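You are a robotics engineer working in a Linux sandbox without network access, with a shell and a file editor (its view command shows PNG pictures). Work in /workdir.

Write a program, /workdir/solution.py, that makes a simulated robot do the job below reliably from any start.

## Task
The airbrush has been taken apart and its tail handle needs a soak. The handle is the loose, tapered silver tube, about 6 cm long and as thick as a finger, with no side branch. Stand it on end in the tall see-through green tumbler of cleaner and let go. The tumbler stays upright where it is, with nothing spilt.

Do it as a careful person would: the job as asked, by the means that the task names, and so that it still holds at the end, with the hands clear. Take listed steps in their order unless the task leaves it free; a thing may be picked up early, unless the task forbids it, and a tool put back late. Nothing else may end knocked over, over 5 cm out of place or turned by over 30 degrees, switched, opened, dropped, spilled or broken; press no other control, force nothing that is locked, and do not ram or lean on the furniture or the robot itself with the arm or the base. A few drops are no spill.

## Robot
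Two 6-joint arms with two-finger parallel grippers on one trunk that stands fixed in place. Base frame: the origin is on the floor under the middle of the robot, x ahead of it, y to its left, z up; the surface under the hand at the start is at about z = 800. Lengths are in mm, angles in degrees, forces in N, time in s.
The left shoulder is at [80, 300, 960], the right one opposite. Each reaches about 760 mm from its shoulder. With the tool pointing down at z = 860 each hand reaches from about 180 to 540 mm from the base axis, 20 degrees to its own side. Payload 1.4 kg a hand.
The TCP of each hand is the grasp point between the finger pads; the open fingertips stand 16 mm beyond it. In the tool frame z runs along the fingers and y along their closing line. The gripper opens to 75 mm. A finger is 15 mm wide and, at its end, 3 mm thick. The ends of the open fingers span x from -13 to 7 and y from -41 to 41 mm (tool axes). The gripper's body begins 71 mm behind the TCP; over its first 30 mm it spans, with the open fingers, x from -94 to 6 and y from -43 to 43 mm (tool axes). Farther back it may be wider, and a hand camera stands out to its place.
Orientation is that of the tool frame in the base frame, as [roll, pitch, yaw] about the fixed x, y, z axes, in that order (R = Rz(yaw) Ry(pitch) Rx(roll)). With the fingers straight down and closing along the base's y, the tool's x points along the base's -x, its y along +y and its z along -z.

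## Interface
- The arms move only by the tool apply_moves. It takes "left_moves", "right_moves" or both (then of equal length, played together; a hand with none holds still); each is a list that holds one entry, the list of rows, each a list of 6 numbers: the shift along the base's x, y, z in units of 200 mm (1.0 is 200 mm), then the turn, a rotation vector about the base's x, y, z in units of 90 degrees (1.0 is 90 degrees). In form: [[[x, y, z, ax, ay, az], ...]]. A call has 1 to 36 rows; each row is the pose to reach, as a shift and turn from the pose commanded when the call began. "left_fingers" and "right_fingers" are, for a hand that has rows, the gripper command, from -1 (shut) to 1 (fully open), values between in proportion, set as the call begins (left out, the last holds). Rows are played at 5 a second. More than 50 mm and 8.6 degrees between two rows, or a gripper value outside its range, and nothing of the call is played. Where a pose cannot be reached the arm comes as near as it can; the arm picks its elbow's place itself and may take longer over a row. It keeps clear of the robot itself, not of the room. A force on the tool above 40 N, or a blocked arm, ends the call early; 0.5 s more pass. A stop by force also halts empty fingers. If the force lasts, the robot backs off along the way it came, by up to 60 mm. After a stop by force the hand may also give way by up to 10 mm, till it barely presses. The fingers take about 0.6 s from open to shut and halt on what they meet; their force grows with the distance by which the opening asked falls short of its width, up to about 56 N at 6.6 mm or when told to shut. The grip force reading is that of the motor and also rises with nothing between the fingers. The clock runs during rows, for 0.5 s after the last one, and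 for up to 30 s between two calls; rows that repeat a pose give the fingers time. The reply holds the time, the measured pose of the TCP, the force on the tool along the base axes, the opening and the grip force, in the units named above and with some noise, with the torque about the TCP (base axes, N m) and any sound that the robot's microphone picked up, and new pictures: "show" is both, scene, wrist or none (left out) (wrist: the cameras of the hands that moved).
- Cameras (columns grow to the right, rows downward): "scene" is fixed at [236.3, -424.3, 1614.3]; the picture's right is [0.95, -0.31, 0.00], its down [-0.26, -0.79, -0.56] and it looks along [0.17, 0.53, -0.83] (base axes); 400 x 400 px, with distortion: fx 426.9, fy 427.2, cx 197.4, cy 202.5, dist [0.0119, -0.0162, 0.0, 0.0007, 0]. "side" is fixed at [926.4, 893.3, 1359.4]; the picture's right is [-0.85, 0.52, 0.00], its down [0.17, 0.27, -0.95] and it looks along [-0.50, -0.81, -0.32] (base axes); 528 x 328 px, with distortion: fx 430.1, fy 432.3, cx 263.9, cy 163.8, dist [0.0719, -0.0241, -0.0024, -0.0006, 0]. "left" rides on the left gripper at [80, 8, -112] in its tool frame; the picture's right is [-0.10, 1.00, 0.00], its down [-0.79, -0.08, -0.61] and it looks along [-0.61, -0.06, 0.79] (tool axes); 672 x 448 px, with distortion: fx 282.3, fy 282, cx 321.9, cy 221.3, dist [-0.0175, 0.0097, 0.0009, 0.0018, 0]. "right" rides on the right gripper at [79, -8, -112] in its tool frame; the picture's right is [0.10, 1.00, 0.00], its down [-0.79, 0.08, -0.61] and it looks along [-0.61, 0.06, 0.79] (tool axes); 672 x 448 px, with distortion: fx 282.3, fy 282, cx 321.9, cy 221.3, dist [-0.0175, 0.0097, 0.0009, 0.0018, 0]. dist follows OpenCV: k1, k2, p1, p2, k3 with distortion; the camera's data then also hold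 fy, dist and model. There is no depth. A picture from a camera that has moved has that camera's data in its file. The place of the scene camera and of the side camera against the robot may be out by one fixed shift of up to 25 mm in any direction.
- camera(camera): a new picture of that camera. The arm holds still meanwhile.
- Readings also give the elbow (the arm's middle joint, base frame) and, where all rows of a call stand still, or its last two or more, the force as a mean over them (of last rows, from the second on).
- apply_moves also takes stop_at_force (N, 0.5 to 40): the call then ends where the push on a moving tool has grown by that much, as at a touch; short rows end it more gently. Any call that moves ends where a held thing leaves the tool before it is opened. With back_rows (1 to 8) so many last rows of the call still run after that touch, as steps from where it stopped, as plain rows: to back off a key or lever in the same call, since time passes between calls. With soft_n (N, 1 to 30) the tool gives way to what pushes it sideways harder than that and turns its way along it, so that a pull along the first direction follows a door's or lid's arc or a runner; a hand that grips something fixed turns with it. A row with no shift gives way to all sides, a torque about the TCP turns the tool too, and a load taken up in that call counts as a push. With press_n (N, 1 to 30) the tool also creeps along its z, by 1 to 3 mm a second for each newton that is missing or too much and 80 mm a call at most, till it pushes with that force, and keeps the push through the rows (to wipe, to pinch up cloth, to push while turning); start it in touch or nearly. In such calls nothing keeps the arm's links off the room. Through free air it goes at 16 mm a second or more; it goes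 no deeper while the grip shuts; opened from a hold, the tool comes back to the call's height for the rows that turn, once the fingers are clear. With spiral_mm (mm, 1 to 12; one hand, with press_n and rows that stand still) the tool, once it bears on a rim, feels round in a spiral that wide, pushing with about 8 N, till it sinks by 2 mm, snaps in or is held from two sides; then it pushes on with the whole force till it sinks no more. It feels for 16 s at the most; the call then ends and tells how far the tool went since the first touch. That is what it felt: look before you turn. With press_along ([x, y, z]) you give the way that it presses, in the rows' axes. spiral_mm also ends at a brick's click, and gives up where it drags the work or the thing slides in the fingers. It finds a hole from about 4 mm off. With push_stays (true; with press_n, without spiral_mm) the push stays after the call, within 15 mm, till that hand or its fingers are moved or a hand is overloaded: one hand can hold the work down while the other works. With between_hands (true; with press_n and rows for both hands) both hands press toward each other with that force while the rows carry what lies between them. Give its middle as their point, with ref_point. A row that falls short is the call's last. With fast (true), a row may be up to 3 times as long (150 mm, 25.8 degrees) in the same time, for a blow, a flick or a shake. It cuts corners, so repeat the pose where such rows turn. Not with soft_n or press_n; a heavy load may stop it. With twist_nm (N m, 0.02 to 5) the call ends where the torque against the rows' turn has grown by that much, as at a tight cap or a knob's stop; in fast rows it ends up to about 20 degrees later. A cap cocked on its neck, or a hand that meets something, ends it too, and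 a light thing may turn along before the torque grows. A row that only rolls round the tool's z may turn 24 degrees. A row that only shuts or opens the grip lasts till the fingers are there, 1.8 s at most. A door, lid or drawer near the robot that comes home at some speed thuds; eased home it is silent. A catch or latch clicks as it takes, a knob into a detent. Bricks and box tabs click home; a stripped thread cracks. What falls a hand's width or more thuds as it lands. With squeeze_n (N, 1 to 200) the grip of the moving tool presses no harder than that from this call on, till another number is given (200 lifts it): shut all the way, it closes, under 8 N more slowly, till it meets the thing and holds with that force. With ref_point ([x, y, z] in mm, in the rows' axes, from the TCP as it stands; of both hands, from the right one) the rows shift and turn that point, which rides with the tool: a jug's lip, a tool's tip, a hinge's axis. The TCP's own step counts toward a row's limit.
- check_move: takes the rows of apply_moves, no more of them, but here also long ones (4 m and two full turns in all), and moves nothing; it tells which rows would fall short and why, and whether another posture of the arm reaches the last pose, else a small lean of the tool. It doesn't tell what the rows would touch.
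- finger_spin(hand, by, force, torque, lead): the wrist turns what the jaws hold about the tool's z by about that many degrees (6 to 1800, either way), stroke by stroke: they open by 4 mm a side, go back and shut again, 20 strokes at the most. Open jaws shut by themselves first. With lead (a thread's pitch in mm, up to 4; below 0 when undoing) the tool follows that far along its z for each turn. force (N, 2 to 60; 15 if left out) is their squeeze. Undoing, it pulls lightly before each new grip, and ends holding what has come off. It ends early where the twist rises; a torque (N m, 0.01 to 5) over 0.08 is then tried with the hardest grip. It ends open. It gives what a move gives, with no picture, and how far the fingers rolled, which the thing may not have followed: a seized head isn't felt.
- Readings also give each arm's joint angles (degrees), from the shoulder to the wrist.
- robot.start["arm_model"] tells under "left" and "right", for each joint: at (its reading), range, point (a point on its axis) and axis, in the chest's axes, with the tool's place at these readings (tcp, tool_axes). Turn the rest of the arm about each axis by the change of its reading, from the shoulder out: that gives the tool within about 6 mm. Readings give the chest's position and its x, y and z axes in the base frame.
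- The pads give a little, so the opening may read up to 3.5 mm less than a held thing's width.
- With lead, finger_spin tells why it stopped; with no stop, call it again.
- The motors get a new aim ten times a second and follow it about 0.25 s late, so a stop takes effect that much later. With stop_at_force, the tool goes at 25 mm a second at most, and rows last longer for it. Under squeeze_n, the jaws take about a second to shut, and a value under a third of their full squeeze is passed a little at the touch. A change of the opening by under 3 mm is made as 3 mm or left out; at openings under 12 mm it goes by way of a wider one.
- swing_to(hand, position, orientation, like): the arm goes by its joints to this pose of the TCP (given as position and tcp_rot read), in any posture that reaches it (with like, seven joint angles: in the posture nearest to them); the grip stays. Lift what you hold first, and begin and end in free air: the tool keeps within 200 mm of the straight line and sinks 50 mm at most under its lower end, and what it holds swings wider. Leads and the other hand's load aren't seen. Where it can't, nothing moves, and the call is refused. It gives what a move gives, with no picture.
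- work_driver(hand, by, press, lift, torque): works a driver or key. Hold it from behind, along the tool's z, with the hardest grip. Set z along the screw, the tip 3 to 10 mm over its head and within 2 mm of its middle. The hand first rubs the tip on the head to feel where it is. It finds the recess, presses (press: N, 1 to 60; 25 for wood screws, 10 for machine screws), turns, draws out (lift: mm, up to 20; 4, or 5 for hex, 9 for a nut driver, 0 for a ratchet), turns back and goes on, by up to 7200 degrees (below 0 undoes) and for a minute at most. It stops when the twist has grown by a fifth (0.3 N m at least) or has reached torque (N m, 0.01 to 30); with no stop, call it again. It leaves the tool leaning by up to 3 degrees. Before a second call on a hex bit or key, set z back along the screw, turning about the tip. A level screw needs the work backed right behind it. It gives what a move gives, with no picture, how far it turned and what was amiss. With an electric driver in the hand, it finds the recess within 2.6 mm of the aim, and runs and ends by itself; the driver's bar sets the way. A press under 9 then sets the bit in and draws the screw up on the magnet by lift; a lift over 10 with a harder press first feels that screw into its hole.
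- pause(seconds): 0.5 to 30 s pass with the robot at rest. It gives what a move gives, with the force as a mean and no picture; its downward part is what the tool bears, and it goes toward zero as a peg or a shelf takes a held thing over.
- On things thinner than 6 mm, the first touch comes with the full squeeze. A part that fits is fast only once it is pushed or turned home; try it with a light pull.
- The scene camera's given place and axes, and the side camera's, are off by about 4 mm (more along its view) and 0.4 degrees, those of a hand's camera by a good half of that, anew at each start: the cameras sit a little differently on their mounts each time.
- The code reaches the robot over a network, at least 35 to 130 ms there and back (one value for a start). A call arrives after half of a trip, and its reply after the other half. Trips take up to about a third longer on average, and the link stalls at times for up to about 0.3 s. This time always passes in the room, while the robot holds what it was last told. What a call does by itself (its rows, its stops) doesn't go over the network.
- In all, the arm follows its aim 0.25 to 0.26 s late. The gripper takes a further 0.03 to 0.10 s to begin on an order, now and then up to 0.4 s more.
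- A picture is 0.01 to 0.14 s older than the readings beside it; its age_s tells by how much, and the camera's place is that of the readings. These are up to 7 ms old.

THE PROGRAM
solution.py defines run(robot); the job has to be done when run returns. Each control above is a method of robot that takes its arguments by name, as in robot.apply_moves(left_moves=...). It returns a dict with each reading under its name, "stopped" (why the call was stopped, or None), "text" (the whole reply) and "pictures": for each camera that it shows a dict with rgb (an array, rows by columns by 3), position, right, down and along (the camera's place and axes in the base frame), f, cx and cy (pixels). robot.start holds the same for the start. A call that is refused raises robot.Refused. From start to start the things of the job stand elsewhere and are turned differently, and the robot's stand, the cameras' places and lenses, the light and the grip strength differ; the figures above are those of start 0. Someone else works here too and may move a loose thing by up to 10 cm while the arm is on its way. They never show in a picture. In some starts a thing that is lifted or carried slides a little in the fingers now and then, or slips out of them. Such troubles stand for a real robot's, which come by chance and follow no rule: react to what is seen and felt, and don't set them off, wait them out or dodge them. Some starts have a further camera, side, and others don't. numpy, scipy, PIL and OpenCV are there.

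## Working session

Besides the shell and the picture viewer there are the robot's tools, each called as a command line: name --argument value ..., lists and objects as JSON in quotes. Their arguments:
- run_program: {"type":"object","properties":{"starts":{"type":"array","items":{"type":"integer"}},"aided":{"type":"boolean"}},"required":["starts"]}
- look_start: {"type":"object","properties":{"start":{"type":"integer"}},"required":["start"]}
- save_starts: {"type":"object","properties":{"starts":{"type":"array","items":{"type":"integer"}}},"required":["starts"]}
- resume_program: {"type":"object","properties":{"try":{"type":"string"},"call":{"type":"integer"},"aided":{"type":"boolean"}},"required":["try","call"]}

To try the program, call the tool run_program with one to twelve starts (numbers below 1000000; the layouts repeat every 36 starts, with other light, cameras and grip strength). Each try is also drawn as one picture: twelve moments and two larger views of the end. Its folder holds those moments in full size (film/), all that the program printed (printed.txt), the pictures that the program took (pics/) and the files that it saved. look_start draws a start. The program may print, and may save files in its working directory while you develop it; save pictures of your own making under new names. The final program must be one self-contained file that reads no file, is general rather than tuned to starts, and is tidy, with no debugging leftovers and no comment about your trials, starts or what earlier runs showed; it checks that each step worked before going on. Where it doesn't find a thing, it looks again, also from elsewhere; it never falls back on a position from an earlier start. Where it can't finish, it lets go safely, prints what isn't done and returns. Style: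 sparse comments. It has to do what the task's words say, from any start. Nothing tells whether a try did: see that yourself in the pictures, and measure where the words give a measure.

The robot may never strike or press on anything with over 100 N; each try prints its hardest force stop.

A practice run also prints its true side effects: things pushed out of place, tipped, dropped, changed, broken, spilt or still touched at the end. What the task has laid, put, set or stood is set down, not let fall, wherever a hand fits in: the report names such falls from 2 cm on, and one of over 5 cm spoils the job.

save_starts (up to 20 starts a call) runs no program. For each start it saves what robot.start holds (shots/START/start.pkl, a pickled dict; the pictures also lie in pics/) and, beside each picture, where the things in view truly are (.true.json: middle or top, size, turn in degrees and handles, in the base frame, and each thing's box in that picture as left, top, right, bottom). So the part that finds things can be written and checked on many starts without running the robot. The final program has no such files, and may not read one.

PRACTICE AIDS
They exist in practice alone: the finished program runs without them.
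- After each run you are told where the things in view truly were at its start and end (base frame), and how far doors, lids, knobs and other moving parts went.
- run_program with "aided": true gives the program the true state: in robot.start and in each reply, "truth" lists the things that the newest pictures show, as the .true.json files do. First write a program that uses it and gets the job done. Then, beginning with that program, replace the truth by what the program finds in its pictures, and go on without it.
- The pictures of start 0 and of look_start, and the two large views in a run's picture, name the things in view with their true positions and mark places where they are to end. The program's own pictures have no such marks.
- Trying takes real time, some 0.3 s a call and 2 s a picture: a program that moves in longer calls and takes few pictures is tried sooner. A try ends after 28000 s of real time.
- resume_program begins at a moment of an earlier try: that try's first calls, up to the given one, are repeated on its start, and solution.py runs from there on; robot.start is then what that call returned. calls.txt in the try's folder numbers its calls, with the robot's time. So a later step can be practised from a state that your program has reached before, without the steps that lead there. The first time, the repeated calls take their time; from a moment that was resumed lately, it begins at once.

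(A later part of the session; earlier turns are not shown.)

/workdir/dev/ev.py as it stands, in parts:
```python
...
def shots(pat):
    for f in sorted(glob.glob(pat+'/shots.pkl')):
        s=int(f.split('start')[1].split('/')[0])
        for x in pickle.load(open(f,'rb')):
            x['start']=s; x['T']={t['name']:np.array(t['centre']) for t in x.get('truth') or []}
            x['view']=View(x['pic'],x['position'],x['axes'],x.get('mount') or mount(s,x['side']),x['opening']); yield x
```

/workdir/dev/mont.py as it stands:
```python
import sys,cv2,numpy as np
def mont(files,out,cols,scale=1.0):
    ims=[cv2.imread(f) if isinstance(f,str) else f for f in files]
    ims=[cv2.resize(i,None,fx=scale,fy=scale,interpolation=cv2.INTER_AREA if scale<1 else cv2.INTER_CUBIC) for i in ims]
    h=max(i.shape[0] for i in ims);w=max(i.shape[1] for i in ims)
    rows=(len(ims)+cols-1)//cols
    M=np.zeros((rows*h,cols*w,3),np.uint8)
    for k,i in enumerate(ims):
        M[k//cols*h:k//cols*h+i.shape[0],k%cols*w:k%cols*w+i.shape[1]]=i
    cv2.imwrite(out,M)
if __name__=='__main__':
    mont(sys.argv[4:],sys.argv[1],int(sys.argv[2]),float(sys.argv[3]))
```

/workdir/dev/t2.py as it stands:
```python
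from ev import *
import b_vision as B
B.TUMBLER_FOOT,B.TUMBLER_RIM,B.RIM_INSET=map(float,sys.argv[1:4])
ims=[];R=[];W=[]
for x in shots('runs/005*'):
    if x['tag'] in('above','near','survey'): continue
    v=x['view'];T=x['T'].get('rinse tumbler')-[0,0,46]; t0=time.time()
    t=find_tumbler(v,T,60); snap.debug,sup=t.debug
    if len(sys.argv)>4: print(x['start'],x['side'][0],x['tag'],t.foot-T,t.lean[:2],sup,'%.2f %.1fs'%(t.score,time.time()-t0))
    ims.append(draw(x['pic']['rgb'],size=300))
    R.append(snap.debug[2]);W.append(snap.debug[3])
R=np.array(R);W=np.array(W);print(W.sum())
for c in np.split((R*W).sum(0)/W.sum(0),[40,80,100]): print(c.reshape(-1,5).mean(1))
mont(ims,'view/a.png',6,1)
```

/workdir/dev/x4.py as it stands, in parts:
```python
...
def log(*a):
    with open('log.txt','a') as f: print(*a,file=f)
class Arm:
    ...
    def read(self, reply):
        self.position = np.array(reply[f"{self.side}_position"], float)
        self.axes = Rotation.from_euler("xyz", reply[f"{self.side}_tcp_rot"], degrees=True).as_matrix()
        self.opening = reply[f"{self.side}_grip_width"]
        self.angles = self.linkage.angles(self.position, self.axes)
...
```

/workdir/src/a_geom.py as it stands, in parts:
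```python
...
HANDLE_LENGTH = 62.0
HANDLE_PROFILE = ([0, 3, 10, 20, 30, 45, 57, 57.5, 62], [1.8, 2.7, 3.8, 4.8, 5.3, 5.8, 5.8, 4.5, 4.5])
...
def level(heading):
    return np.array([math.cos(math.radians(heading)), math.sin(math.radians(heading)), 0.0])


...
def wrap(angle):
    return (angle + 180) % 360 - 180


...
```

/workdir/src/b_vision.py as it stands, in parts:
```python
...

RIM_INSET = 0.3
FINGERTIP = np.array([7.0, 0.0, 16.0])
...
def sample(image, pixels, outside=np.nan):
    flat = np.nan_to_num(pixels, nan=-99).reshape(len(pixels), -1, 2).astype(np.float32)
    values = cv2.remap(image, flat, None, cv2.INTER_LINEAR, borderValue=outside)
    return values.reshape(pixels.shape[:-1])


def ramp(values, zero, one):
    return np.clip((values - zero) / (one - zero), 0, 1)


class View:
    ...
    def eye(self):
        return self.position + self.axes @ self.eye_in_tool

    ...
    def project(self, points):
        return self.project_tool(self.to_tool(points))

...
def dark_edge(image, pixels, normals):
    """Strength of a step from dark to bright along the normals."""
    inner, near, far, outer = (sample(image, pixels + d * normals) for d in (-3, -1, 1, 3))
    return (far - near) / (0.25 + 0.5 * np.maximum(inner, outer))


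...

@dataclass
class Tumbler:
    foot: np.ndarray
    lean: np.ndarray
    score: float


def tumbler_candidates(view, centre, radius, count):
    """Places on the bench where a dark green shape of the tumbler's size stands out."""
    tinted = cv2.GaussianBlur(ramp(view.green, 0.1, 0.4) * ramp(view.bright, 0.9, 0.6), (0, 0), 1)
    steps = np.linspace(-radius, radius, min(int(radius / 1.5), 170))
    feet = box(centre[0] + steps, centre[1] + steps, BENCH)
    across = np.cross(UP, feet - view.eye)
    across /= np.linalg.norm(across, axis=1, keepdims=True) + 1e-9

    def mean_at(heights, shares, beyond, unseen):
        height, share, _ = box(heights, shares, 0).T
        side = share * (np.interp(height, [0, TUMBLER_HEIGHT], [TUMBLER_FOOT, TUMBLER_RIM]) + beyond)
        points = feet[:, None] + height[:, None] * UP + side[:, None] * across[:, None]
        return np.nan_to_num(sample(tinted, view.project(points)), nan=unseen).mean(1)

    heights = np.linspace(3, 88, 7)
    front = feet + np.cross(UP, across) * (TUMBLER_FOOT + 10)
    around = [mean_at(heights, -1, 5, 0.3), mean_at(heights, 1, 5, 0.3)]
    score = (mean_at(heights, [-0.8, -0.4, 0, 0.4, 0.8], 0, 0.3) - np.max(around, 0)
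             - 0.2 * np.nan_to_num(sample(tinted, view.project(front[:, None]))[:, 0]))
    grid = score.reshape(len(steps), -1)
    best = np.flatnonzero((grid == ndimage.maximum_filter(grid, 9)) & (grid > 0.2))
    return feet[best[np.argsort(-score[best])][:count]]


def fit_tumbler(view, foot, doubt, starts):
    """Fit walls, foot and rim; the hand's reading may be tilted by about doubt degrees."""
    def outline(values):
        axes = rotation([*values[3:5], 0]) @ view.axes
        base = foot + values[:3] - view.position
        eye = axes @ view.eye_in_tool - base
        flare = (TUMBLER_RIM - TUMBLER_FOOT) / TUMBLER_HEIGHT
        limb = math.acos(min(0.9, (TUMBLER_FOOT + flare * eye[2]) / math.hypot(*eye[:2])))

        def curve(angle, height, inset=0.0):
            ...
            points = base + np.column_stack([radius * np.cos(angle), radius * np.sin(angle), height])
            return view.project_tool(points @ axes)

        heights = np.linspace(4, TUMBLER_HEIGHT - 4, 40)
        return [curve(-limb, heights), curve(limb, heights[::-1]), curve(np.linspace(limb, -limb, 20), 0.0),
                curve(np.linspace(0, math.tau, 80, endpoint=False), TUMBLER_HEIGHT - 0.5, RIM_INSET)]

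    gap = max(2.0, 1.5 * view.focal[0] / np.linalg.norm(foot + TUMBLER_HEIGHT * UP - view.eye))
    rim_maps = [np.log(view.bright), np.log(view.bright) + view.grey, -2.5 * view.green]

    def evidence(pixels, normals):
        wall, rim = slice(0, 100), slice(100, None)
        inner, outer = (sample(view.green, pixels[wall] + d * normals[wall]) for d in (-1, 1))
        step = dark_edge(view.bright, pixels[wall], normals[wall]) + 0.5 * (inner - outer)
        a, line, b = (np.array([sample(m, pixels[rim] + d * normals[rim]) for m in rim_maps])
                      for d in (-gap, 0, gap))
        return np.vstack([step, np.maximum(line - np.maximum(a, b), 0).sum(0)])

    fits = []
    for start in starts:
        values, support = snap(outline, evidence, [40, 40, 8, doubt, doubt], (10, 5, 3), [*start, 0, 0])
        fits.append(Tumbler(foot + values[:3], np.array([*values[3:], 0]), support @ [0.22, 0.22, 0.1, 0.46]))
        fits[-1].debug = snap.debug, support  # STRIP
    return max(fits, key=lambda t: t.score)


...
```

```bash
cd /workdir; python3 - <<'E'
f='src/b_vision.py';s=open(f).read()
a=s.index("    rim_maps = ");b=s.index("    fits = []\n    for start")
s=s[:a]+'''    rim_maps = [np.log(view.bright), np.log(view.bright) + view.grey]

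    def evidence(pixels, normals):
        (wall, rim), (off_wall, off_rim) = np.split(pixels, [100]), np.split(normals, [100])
        inner, outer = (sample(view.green, wall + d * off_wall) for d in (-1, 1))
        step = dark_edge(view.bright, wall, off_wall) + 0.5 * (inner - outer)
        inner, line, outer = (np.array([sample(m, rim + d * off_rim) for m in rim_maps]) for d in (-gap, 0, gap))
        ridge = np.maximum(line - np.maximum(inner, outer), 0).sum(0) * ramp(line[1], 0.95, 0.7)
        # Against white paper the pale rim is an edge rather than a line.
        on_white = dark_edge(view.bright, rim + 0.25 * gap * off_rim, off_rim) * ramp(outer[1], 0.6, 0.8)
        return np.vstack([step, ridge + np.maximum(on_white, 0)])

'''+s[b:]
s=s.replace("RIM_INSET = 0.3","RIM_INSET = 0.4")
s+='''

@dataclass
class Handle:
    middle: np.ndarray
    heading: float  # from the thin end to the thick one
    score: float
    taper: float

    def point(self, along):
        return self.middle + (along - HANDLE_LENGTH / 2) * level(self.heading)


def running_median(image, size):
    """Median filter for values within 2 of zero; gaps count as bare wood."""
    levels = np.clip(np.nan_to_num(image) * 64 + 128.5, 0, 255).astype(np.uint8)
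    return (cv2.medianBlur(levels, size).astype(np.float32) - 128) / 64


class Plan:
    """The bench as seen from above, with what looks like metal on wood or on paper picked out."""

    def __init__(self, view, centre, radius, step):
        self.step, self.corner = step, centre - [radius, radius, 0]
        x, y = np.meshgrid(*[np.arange(0, 2 * radius, step)] * 2)
        points = self.corner + np.stack([x, y, 0 * x], -1)
        pixels = view.project(points)
        pixels[np.linalg.norm(points - view.eye, axis=-1) > 2.1 * (view.eye[2] - centre[2])] = np.nan
        grey, self.light = sample(view.grey, pixels), np.log(sample(view.bright, pixels))
        size = int(20 / step) * 2 + 1
        ground, ground_light = running_median(grey, size), running_median(self.light, size)
        paper = ramp(ground, 0.4, 0.55) * ramp(ground_light, -0.5, -0.3)
        self.metal = np.clip((1 - paper) * (grey - ground) + paper * 0.6 * (ground_light - self.light),
                             -0.05, 0.6).astype(np.float32)

    def strip(self, image, middle, heading, along, across):
        points = middle + along[..., None] * level(heading) + across[..., None] * level(heading + 90)
        return sample(image, (points - self.corner)[..., :2] / self.step)


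def bar_candidates(plan, count):
    """Places and headings where a metal bar of the handle's size lies by itself."""
    metal = np.nan_to_num(np.minimum(plan.metal, 0.4), nan=0.05)
    metal = cv2.resize(metal, None, fx=plan.step / 2, fy=plan.step / 2, interpolation=cv2.INTER_AREA)
    x, y = np.meshgrid(*[np.arange(-52, 53, 2)] * 2)
    headings = np.arange(0, 180, 7.5)
    scores = []
    for heading in headings:
        c, s, _ = level(heading)

        def mean_in(along, length, across, width):
            kernel = (ramp(abs(c * x + s * y - along), length / 2 + 1, length / 2 - 1)
                      * ramp(abs(c * y - s * x - across), width / 2 + 1, width / 2 - 1))
            return cv2.filter2D(metal, -1, kernel / kernel.sum())

        inside = [mean_in(a, 12, 0, 5) for a in (-18, -6, 6, 18)]
        around = [mean_in(a, 24, b, 6) for a in (-22, 0, 22) for b in (-12, 12)]
        around += [mean_in(a, 10, 0, 6) for a in (-44, 44)]
        scores.append((np.mean(inside, 0) + np.min(inside, 0)) / 2 - np.max(around, 0))
    score, turn = np.max(scores, 0), np.argmax(scores, 0)
    rows, columns = np.nonzero((score == ndimage.maximum_filter(score, 21)) & (score > 0.03))
    order = np.argsort(-score[rows, columns])[:count]
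    return [(plan.corner + [2 * c, 2 * r, 0], headings[turn[r, c]]) for r, c in zip(rows[order], columns[order])]


def fit_handle(view, plan, middle, heading):
    """Fit the tapered shape both ways round; its apparent size tells how far away it lies."""
    along, across = np.meshgrid(np.arange(-46, 46.1, 0.7), np.arange(-13, 13.1, 0.7))
    metal = plan.strip(plan.metal, middle, heading, along, across)
    light = plan.strip(plan.light, middle, heading, along, across)
    seen = np.isfinite(metal)
    blur = 0.5 + 1.3 * np.linalg.norm(middle - view.eye) / view.focal[0]

    def shape(values, way):
        c, s, _ = level(values[2])
        u, v = along[seen] - values[0], across[seen] - values[1]
        u, v = way * (c * u + s * v) / values[3] + HANDLE_LENGTH / 2, (c * v - s * u) / values[3]
        radius = np.interp(u, *HANDLE_PROFILE)
        return (ramp(abs(v), 0.9 * radius + blur, 0.5 * radius - blur)
                * ramp(abs(u - HANDLE_LENGTH / 2), HANDLE_LENGTH / 2 + blur, HANDLE_LENGTH / 2 - blur))

    def misfit(values, way):
        shine = shape(values, way)[:, None] * np.vander(along[seen] / 30, 3)
        shine = np.vstack([shine, [[6, 0, 0], [0, 6, 0]]])
        wanted = np.r_[metal[seen], 0, 0]
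        return np.r_[shine @ np.linalg.lstsq(shine, wanted, rcond=None)[0] - wanted, 4 * (values[3] - 1)]

    fits = {way: least_squares(misfit, [0, 0, 0, 1], x_scale=[1, 1, 2, 0.03], args=(way,), max_nfev=25)
            for way in (1, -1)}
    way = min(fits, key=lambda w: fits[w].cost)
    shift, side, turn, size = fits[way].x
    explained = 1 - 2 * fits[way].cost / np.sum(metal[seen] ** 2)
    body = shape(fits[way].x, way) > 0.3
    gloss = np.std(light[seen][body]) if body.any() else 0.0
    score = explained * ramp(gloss, 0.04, 0.16) * ramp(abs(size - 1), 0.3, 0.15)
    middle = middle + shift * level(heading) + side * level(heading + 90)
    fit_handle.debug = explained, gloss, size  # STRIP
    return Handle(view.eye + (middle - view.eye) / size, wrap(heading + turn + 90 - 90 * way), float(score),
                  fits[-way].cost / fits[way].cost)


def find_handle(view, centre, radius):
    plan = Plan(view, centre, radius, max(0.5, radius / 320))
    fits = [fit_handle(view, plan, *candidate) for candidate in bar_candidates(plan, 4)]
    best = max(fits, key=lambda h: h.score, default=None)
    return best if best and best.score > 0.45 else None
'''
open(f,'w').write(s)
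E
cat > dev/t5.py <<'E'
from ev import *
ims=[]
for x in shots(sys.argv[1]):
    if x['tag'] not in('above','near','survey'): continue
    v=x['view'];T=x['T'].get('airbrush handle',np.zeros(3)); t0=time.time()
    c,r=(np.array([v.position[0]+100,v.position[1],805]),400) if x['tag']=='survey' else (T,140)
    plan=Plan(v,c,r,max(.5,r/320)); o=[]
    for cand in bar_candidates(plan,4):
        h=fit_handle(v,plan,*cand)
        o.append(f'{h.middle-T} hd{h.heading:.1f} sc{h.score:.2f} tp{h.taper:.2f} '+'ex%.2f gl%.2f sz%.2f'%fit_handle.debug if h.score>.3 or np.linalg.norm(h.middle-T)<60 else '(%.2f %.2f)'%fit_handle.debug[:2])
    print(x['start'],x['side'][0],x['tag'],*o,'%.1fs'%(time.time()-t0))
E
python3 dev/t2.py 17.5 24.5 .4 v | tail -14; python3 dev/t5.py 'runs/005*'
```

```text
3 r standoff [ 0.3  5.6  8.6] [-0.4  2.4] [ 0.8  0.8  0.8  0.3] 0.56 0.3s
3 r z965 [-2.3  3.7 11.0] [-0.3  3.2] [ 0.8  0.8  0.0  0.4] 0.55 0.3s
3 r z925 [-1.7  4.6  9.4] [-0.0  3.2] [ 0.7  0.7  0.0  0.5] 0.52 0.3s
7 l standoff [ 2.0 -0.1 -7.8] [-0.0 -2.8] [ 0.7  0.8  0.7  0.5] 0.61 0.3s
7 l z965 [ 3.9  2.3 -8.8] [-0.7 -1.9] [ 0.2  0.3  0.0  0.5] 0.36 0.1s
7 l z925 [-3.3  6.9 -4.7] [ 2.0  2.1] [ 0.6  0.7  0.0  0.4] 0.47 0.2s
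9 l standoff [ 2.4 -1.3  2.0] [-0.0  0.9] [ 0.7  0.8  0.8  0.3] 0.56 0.2s
9 l z965 [ 1.2 -0.4  4.2] [ 0.2  1.0] [ 0.2  0.5  0.0  0.4] 0.33 0.1s
9 l z925 [ 1.9 -1.7  3.1] [-0.2  0.9] [ 0.7  0.8  0.0  0.5] 0.55 0.3s
1705.524642119684
[-0.7 -0.4  0.1  0.2 -0.0 -0.1 -0.3 -0.2]
[-0.1 -0.2 -0.2 -0.1  0.1 -0.0 -0.2 -0.2]
[ 0.1 -0.1  0.1  0.2]
[ 0.1 -0.0 -0.2 -0.8 -0.5 -0.0  0.3  0.2  0.1 -0.1 -0.3 -0.3 -0.4 -0.2 -0.1  0.1]
1 l survey [  71.3  495.6   45.2] hd167.2 sc0.58 tp1.05 ex0.73 gl0.29 sz1.18 [-1.8 -7.1 -4.3] hd90.7 sc0.90 tp1.02 ex0.90 gl0.17 sz0.99 [ 113.4  490.7   45.7] hd-0.6 sc0.73 tp1.15 ex0.93 gl0.30 sz1.18 [402.8 513.4 -82.0] hd-66.3 sc0.38 tp1.09 ex0.87 gl0.13 sz0.78 2.7s
1 r survey [-7.9 -9.7  2.8] hd82.2 sc0.49 tp1.11 ex0.94 gl0.10 sz1.01 (0.93 0.10) [254.4 -88.3  24.2] hd-179.8 sc0.86 tp1.07 ex0.86 gl0.17 sz1.09 [298.5 -20.4 -17.1] hd163.6 sc0.55 tp1.02 ex0.55 gl0.38 sz0.94 2.3s
1 r above [ 3.6 -3.5  0.4] hd85.5 sc0.94 tp1.61 ex0.94 gl0.30 sz1.00 (0.84 0.05) (0.60 0.09) (0.46 0.03) 0.6s
1 r near [ 6.3 -3.4  0.5] hd85.9 sc0.94 tp1.70 ex0.94 gl0.47 sz1.00 (0.82 0.04) (0.62 0.08) (0.35 0.08) 0.6s
10 l survey [ 10.7 -18.4   3.0] hd88.8 sc0.67 tp1.39 ex0.92 gl0.13 sz1.01 (0.95 0.20) (0.71 0.03) (0.93 0.35) 2.3s
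10 r survey [-2.8 -1.6 26.7] hd85.5 sc0.59 tp1.17 ex0.96 gl0.11 sz1.10 (0.94 0.18) (0.89 0.05) (0.95 0.28) 2.2s
10 r above [ 0.6  6.9  5.1] hd89.7 sc0.95 tp1.61 ex0.95 gl0.25 sz1.03 [155.7  63.6 -12.3] hd149.6 sc0.30 tp1.25 ex0.68 gl0.09 sz0.94 (0.84 0.07) (0.44 0.03) 0.6s
10 r near [-0.6  7.5  4.6] hd89.8 sc0.95 tp1.76 ex0.95 gl0.34 sz1.03 (0.79 0.06) (0.39 0.07) (0.31 0.03) 0.7s
2 l survey (0.94 0.19) (0.87 0.03) (0.81 0.24) [-15.3   1.8  -5.7] hd83.0 sc0.83 tp1.06 ex0.83 gl0.20 sz0.98 2.4s
2 r survey (0.97 0.11) (0.94 0.21) (0.78 0.26) (0.80 0.27) 2.4s
2 r above [ 0.5  1.4 -6.4] hd88.3 sc0.94 tp1.52 ex0.94 gl0.24 sz0.97 (0.57 0.09) (0.83 0.06) [-4.4 50.7 15.6] hd-25.9 sc0.48 tp1.08 ex0.48 gl0.23 sz1.09 0.7s
2 r near [ 2.3  2.7 -3.7] hd88.4 sc0.95 tp1.82 ex0.95 gl0.34 sz0.98 (0.48 0.08) (0.45 0.09) (0.36 0.07) 0.8s
3 l survey (0.80 0.28) [ 102.7  543.6   58.1] hd147.6 sc0.33 tp1.11 ex0.88 gl0.29 sz1.24 (0.78 0.23) (0.82 0.24) 2.7s
3 r survey [-31.4  -5.5  54.5] hd89.5 sc0.31 tp1.54 ex0.94 gl0.12 sz1.23 (0.90 0.11) (0.85 0.15) [ 222.5  229.5    7.3] hd-170.5 sc0.48 tp1.07 ex0.56 gl0.14 sz1.03 2.6s
3 r above [-1.0  4.4  1.8] hd92.2 sc0.93 tp1.54 ex0.93 gl0.26 sz1.01 [139.2  71.0  -3.3] hd172.2 sc0.49 tp1.00 ex0.56 gl0.15 sz0.98 (0.73 0.15) (0.87 0.09) 0.7s
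3 r near [-2.6  5.7  1.8] hd92.4 sc0.93 tp1.67 ex0.93 gl0.38 sz1.01 (0.65 0.23) (0.55 0.34) (0.33 0.03) 0.8s
7 l survey [  86.6  610.3   14.8] hd-77.1 sc0.88 tp1.16 ex0.88 gl0.23 sz1.05 (0.77 0.23) (0.75 0.27) [  23.8  553.9   46.4] hd-77.9 sc0.64 tp1.11 ex0.86 gl0.23 sz1.19 2.7s
7 r survey (0.93 0.22) (0.92 0.12) (0.83 0.06) (0.71 0.22) 2.6s
7 r above [ 2.1  3.1 -0.4] hd89.6 sc0.93 tp1.45 ex0.93 gl0.23 sz1.00 (0.65 0.05) (0.84 0.03) [-2.4 53.8 15.4] hd-23.7 sc0.51 tp1.11 ex0.51 gl0.21 sz1.09 0.7s
7 r near [ 0.2  5.1  0.7] hd89.9 sc0.93 tp1.56 ex0.93 gl0.34 sz1.00 (0.57 0.07) (0.34 0.07) (0.37 0.05) 0.8s
9 l survey (0.94 0.19) [10.6 -3.7 -4.8] hd-91.3 sc0.90 tp1.02 ex0.90 gl0.17 sz0.98 (0.79 0.36) (0.95 0.28) 2.6s
9 r survey [-13.4   6.9  14.9] hd88.0 sc0.42 tp1.09 ex0.94 gl0.09 sz1.05 [-206.3  130.6   20.4] hd-90.8 sc0.47 tp1.06 ex0.91 gl0.10 sz1.07 [169.3 336.2  -9.2] hd66.7 sc0.56 tp1.34 ex0.85 gl0.12 sz0.97 (0.62 0.08) 2.4s
9 r above [-0.4  2.8  5.8] hd91.6 sc0.94 tp1.75 ex0.94 gl0.25 sz1.03 (0.83 0.05) (0.62 0.09) (0.36 0.04) 0.7s
9 r near [-2.2  5.5  5.7] hd92.3 sc0.94 tp1.80 ex0.94 gl0.40 sz1.04 (0.83 0.05) (0.34 0.07) (0.28 0.04) 0.7s
```

```bash
cd /workdir && ls -la . src dev runs && cat src/a_geom.py
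```

```text
.:
total 48
drwxr-xr-x  9 agent agent 4096 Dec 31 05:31 .
drwxr-xr-x 22 root  root  4096 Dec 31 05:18 ..
drwxr-xr-x  2 agent agent 4096 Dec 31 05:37 dev
drwxr-xr-x  2 agent agent 4096 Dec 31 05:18 pics
drwxr-xr-x 11 agent agent 4096 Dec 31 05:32 runs
drwxr-xr-x 20 agent agent 4096 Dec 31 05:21 shots
-rw-r--r--  1 agent agent 8218 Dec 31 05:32 solution.py
drwxr-xr-x  2 agent agent 4096 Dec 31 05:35 src
drwxr-xr-x  3 agent agent 4096 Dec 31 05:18 start0
drwxr-xr-x  2 agent agent 4096 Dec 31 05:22 view

dev:
total 92
drwxr-xr-x 2 agent agent 4096 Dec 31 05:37 .
drwxr-xr-x 9 agent agent 4096 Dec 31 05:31 ..
-rw-r--r-- 1 agent agent 1843 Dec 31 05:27 base.py
-rw-r--r-- 1 agent agent 1647 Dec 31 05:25 cam.py
-rw-r--r-- 1 agent agent 1577 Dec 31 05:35 ev.py
-rw-r--r-- 1 agent agent 1330 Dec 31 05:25 fit.py
-rw-r--r-- 1 agent agent 1882 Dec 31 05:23 kin.py
-rw-r--r-- 1 agent agent  800 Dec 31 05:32 lag.py
-rw-r--r-- 1 agent agent  962 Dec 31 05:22 list.py
-rw-r--r-- 1 agent agent  945 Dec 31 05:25 m1.py
-rw-r--r-- 1 agent agent 1369 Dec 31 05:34 m2.py
-rw-r--r-- 1 agent agent  616 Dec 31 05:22 mont.py
-rw-r--r-- 1 agent agent  847 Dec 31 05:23 reach.py
-rw-r--r-- 1 agent agent  948 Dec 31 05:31 reach2.py
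-rw-r--r-- 1 agent agent  854 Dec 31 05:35 t1.py
-rw-r--r-- 1 agent agent  706 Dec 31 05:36 t2.py
-rw-r--r-- 1 agent agent 1143 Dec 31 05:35 t3.py
-rw-r--r-- 1 agent agent  536 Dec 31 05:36 t4.py
-rw-r--r-- 1 agent agent  684 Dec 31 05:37 t5.py
-rw-r--r-- 1 agent agent 1100 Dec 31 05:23 x1.py
-rw-r--r-- 1 agent agent  961 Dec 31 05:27 x2.py
-rw-r--r-- 1 agent agent  970 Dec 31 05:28 x3.py
-rw-r--r-- 1 agent agent 3845 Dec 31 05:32 x4.py

runs:
total 44
drwxr-xr-x 11 agent agent 4096 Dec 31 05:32 .
drwxr-xr-x  9 agent agent 4096 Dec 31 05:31 ..
drwxr-xr-x  4 agent agent 4096 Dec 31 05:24 002_start0
drwxr-xr-x  4 agent agent 4096 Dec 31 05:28 003_start0
drwxr-xr-x  4 agent agent 4096 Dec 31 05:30 004_start0
drwxr-xr-x  4 agent agent 4096 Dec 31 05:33 005_start1
drwxr-xr-x  4 agent agent 4096 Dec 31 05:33 005_start10
drwxr-xr-x  4 agent agent 4096 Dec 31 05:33 005_start2
drwxr-xr-x  4 agent agent 4096 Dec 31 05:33 005_start3
drwxr-xr-x  4 agent agent 4096 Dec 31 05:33 005_start7
drwxr-xr-x  4 agent agent 4096 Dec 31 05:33 005_start9

src:
total 32
drwxr-xr-x 2 agent agent  4096 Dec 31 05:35 .
drwxr-xr-x 9 agent agent  4096 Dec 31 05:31 ..
-rw-r--r-- 1 agent agent  4373 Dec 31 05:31 a_geom.py
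-rw-r--r-- 1 agent agent 16280 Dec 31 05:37 b_vision.py
"""Stand the airbrush's tail handle on end in the green tumbler.

The handle is pinched at its thin end by a tilted hand, turned upright and lowered as far as
the fingers fit. Fine moves are steered by the hand's own camera. Units: mm and degrees.
"""
import math
from dataclasses import dataclass

import cv2
import numpy as np
from scipy import ndimage
from scipy.optimize import least_squares
from scipy.spatial.transform import Rotation

UP = np.array([0.0, 0.0, 1.0])
BENCH = 800.0

HANDLE_LENGTH = 62.0
HANDLE_PROFILE = ([0, 3, 10, 20, 30, 45, 57, 57.5, 62], [1.8, 2.7, 3.8, 4.8, 5.3, 5.8, 5.8, 4.5, 4.5])
HANDLE_AXIS_HEIGHT = 5.0
TUMBLER_HEIGHT = 92.0
TUMBLER_FOOT = 17.5
TUMBLER_RIM = 24.5


def unit(v):
    return np.asarray(v, float) / np.linalg.norm(v)


def level(heading):
    return np.array([math.cos(math.radians(heading)), math.sin(math.radians(heading)), 0.0])


def heading_of(v):
    return math.degrees(math.atan2(v[1], v[0]))


def wrap(angle):
    return (angle + 180) % 360 - 180


def rotation(vector):
    return Rotation.from_rotvec(vector, degrees=True).as_matrix()


def turn_between(a, b):
    return Rotation.from_matrix(b @ a.T).as_rotvec(degrees=True)


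def attitude(heading, tilt):
    """Tool axes with the camera side toward heading and the fingers leaning that way by tilt."""
    c, s = math.cos(math.radians(tilt)), math.sin(math.radians(tilt))
    h = level(heading)
    return np.column_stack([c * h + s * UP, level(heading - 90), s * h - c * UP])


class Linkage:
    """The arm as a turning plane with three hinges in it, then the wrist's yaw and roll."""

    def __init__(self, start, side):
        model = start["arm_model"][side]
        used = [i for i, axis in enumerate(model["axis"]) if any(axis)]
        chest, axes = np.array(start["chest position"]), np.array(start["chest axes"])
        point = np.array(model["point"])[used] @ axes + chest
        axis = np.array(model["axis"])[used] @ axes
        tcp = np.array(model["tcp"]) @ axes + chest
        tool = (np.array(model["tool_axes"]) @ axes).T
        wrist = point[5] + axis[5] * ((point[4] - point[5]) @ axis[5])
        self.origin = np.array([*point[0, :2], point[1, 2]])
        self.offset = np.linalg.norm(point[1] - self.origin)
        self.links = np.linalg.norm(np.diff([*point[1:4], wrist], axis=0), axis=1)
        self.wrist = tool.T @ (wrist - tcp)
        angles = self.angles(tcp, tool)
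        hinge = level(angles[0] + 90)
        own = [UP, hinge, hinge, hinge, np.cross(hinge, tool[:, 2]), tool[:, 2]]
        sense = np.sign(np.sum(axis * own, axis=1))
        room = np.array(model["range"])[used] - np.array(model["at"])[used, None]
        self.low, self.high = np.sort(angles[:, None] + sense[:, None] * room).T
        self.low[2] += 12

    def angles(self, position, axes):
        """Joint angles for a pose, or None if it is too far away."""
        x, y, z = position + axes @ self.wrist - self.origin
        base = math.atan2(y, x)
        out = axes[0] * math.cos(base) + axes[1] * math.sin(base)
        across = axes[1] * math.cos(base) - axes[0] * math.sin(base)
        pitch = math.atan2(out[2], axes[2, 2]) % math.tau
        a, b, c = self.links
        r, z = math.hypot(x, y) - self.offset - c * math.sin(pitch), z - c * math.cos(pitch)
        bend = (r * r + z * z - a * a - b * b) / (2 * a * b)
        if abs(bend) > 1:
            return None
        elbow = math.acos(bend)
        shoulder = math.atan2(r, z) - math.atan2(b * math.sin(elbow), a + b * bend)
        yaw = -math.asin(max(-1.0, min(1.0, across[2])))
        return np.degrees([base, shoulder, elbow, pitch - shoulder - elbow, yaw,
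                           math.atan2(across[0], across[1])])

    def pose(self, angles):
        out = level(angles[0])
        pitches = np.radians(np.cumsum(angles[1:4]))
        wrist = (self.origin + out * (self.offset + self.links @ np.sin(pitches))
                 + UP * (self.links @ np.cos(pitches)))
        axes = (attitude(angles[0] + 180, math.degrees(pitches[2]) - 180)
                @ rotation([angles[4], 0, 0]) @ rotation([0, 0, angles[5]]))
        return wrist - axes @ self.wrist, axes

    def reaches(self, position, axes, margin=3.0):
        angles = self.angles(position, axes)
        return angles is not None and np.minimum(angles - self.low, self.high - angles).min() >= margin
```

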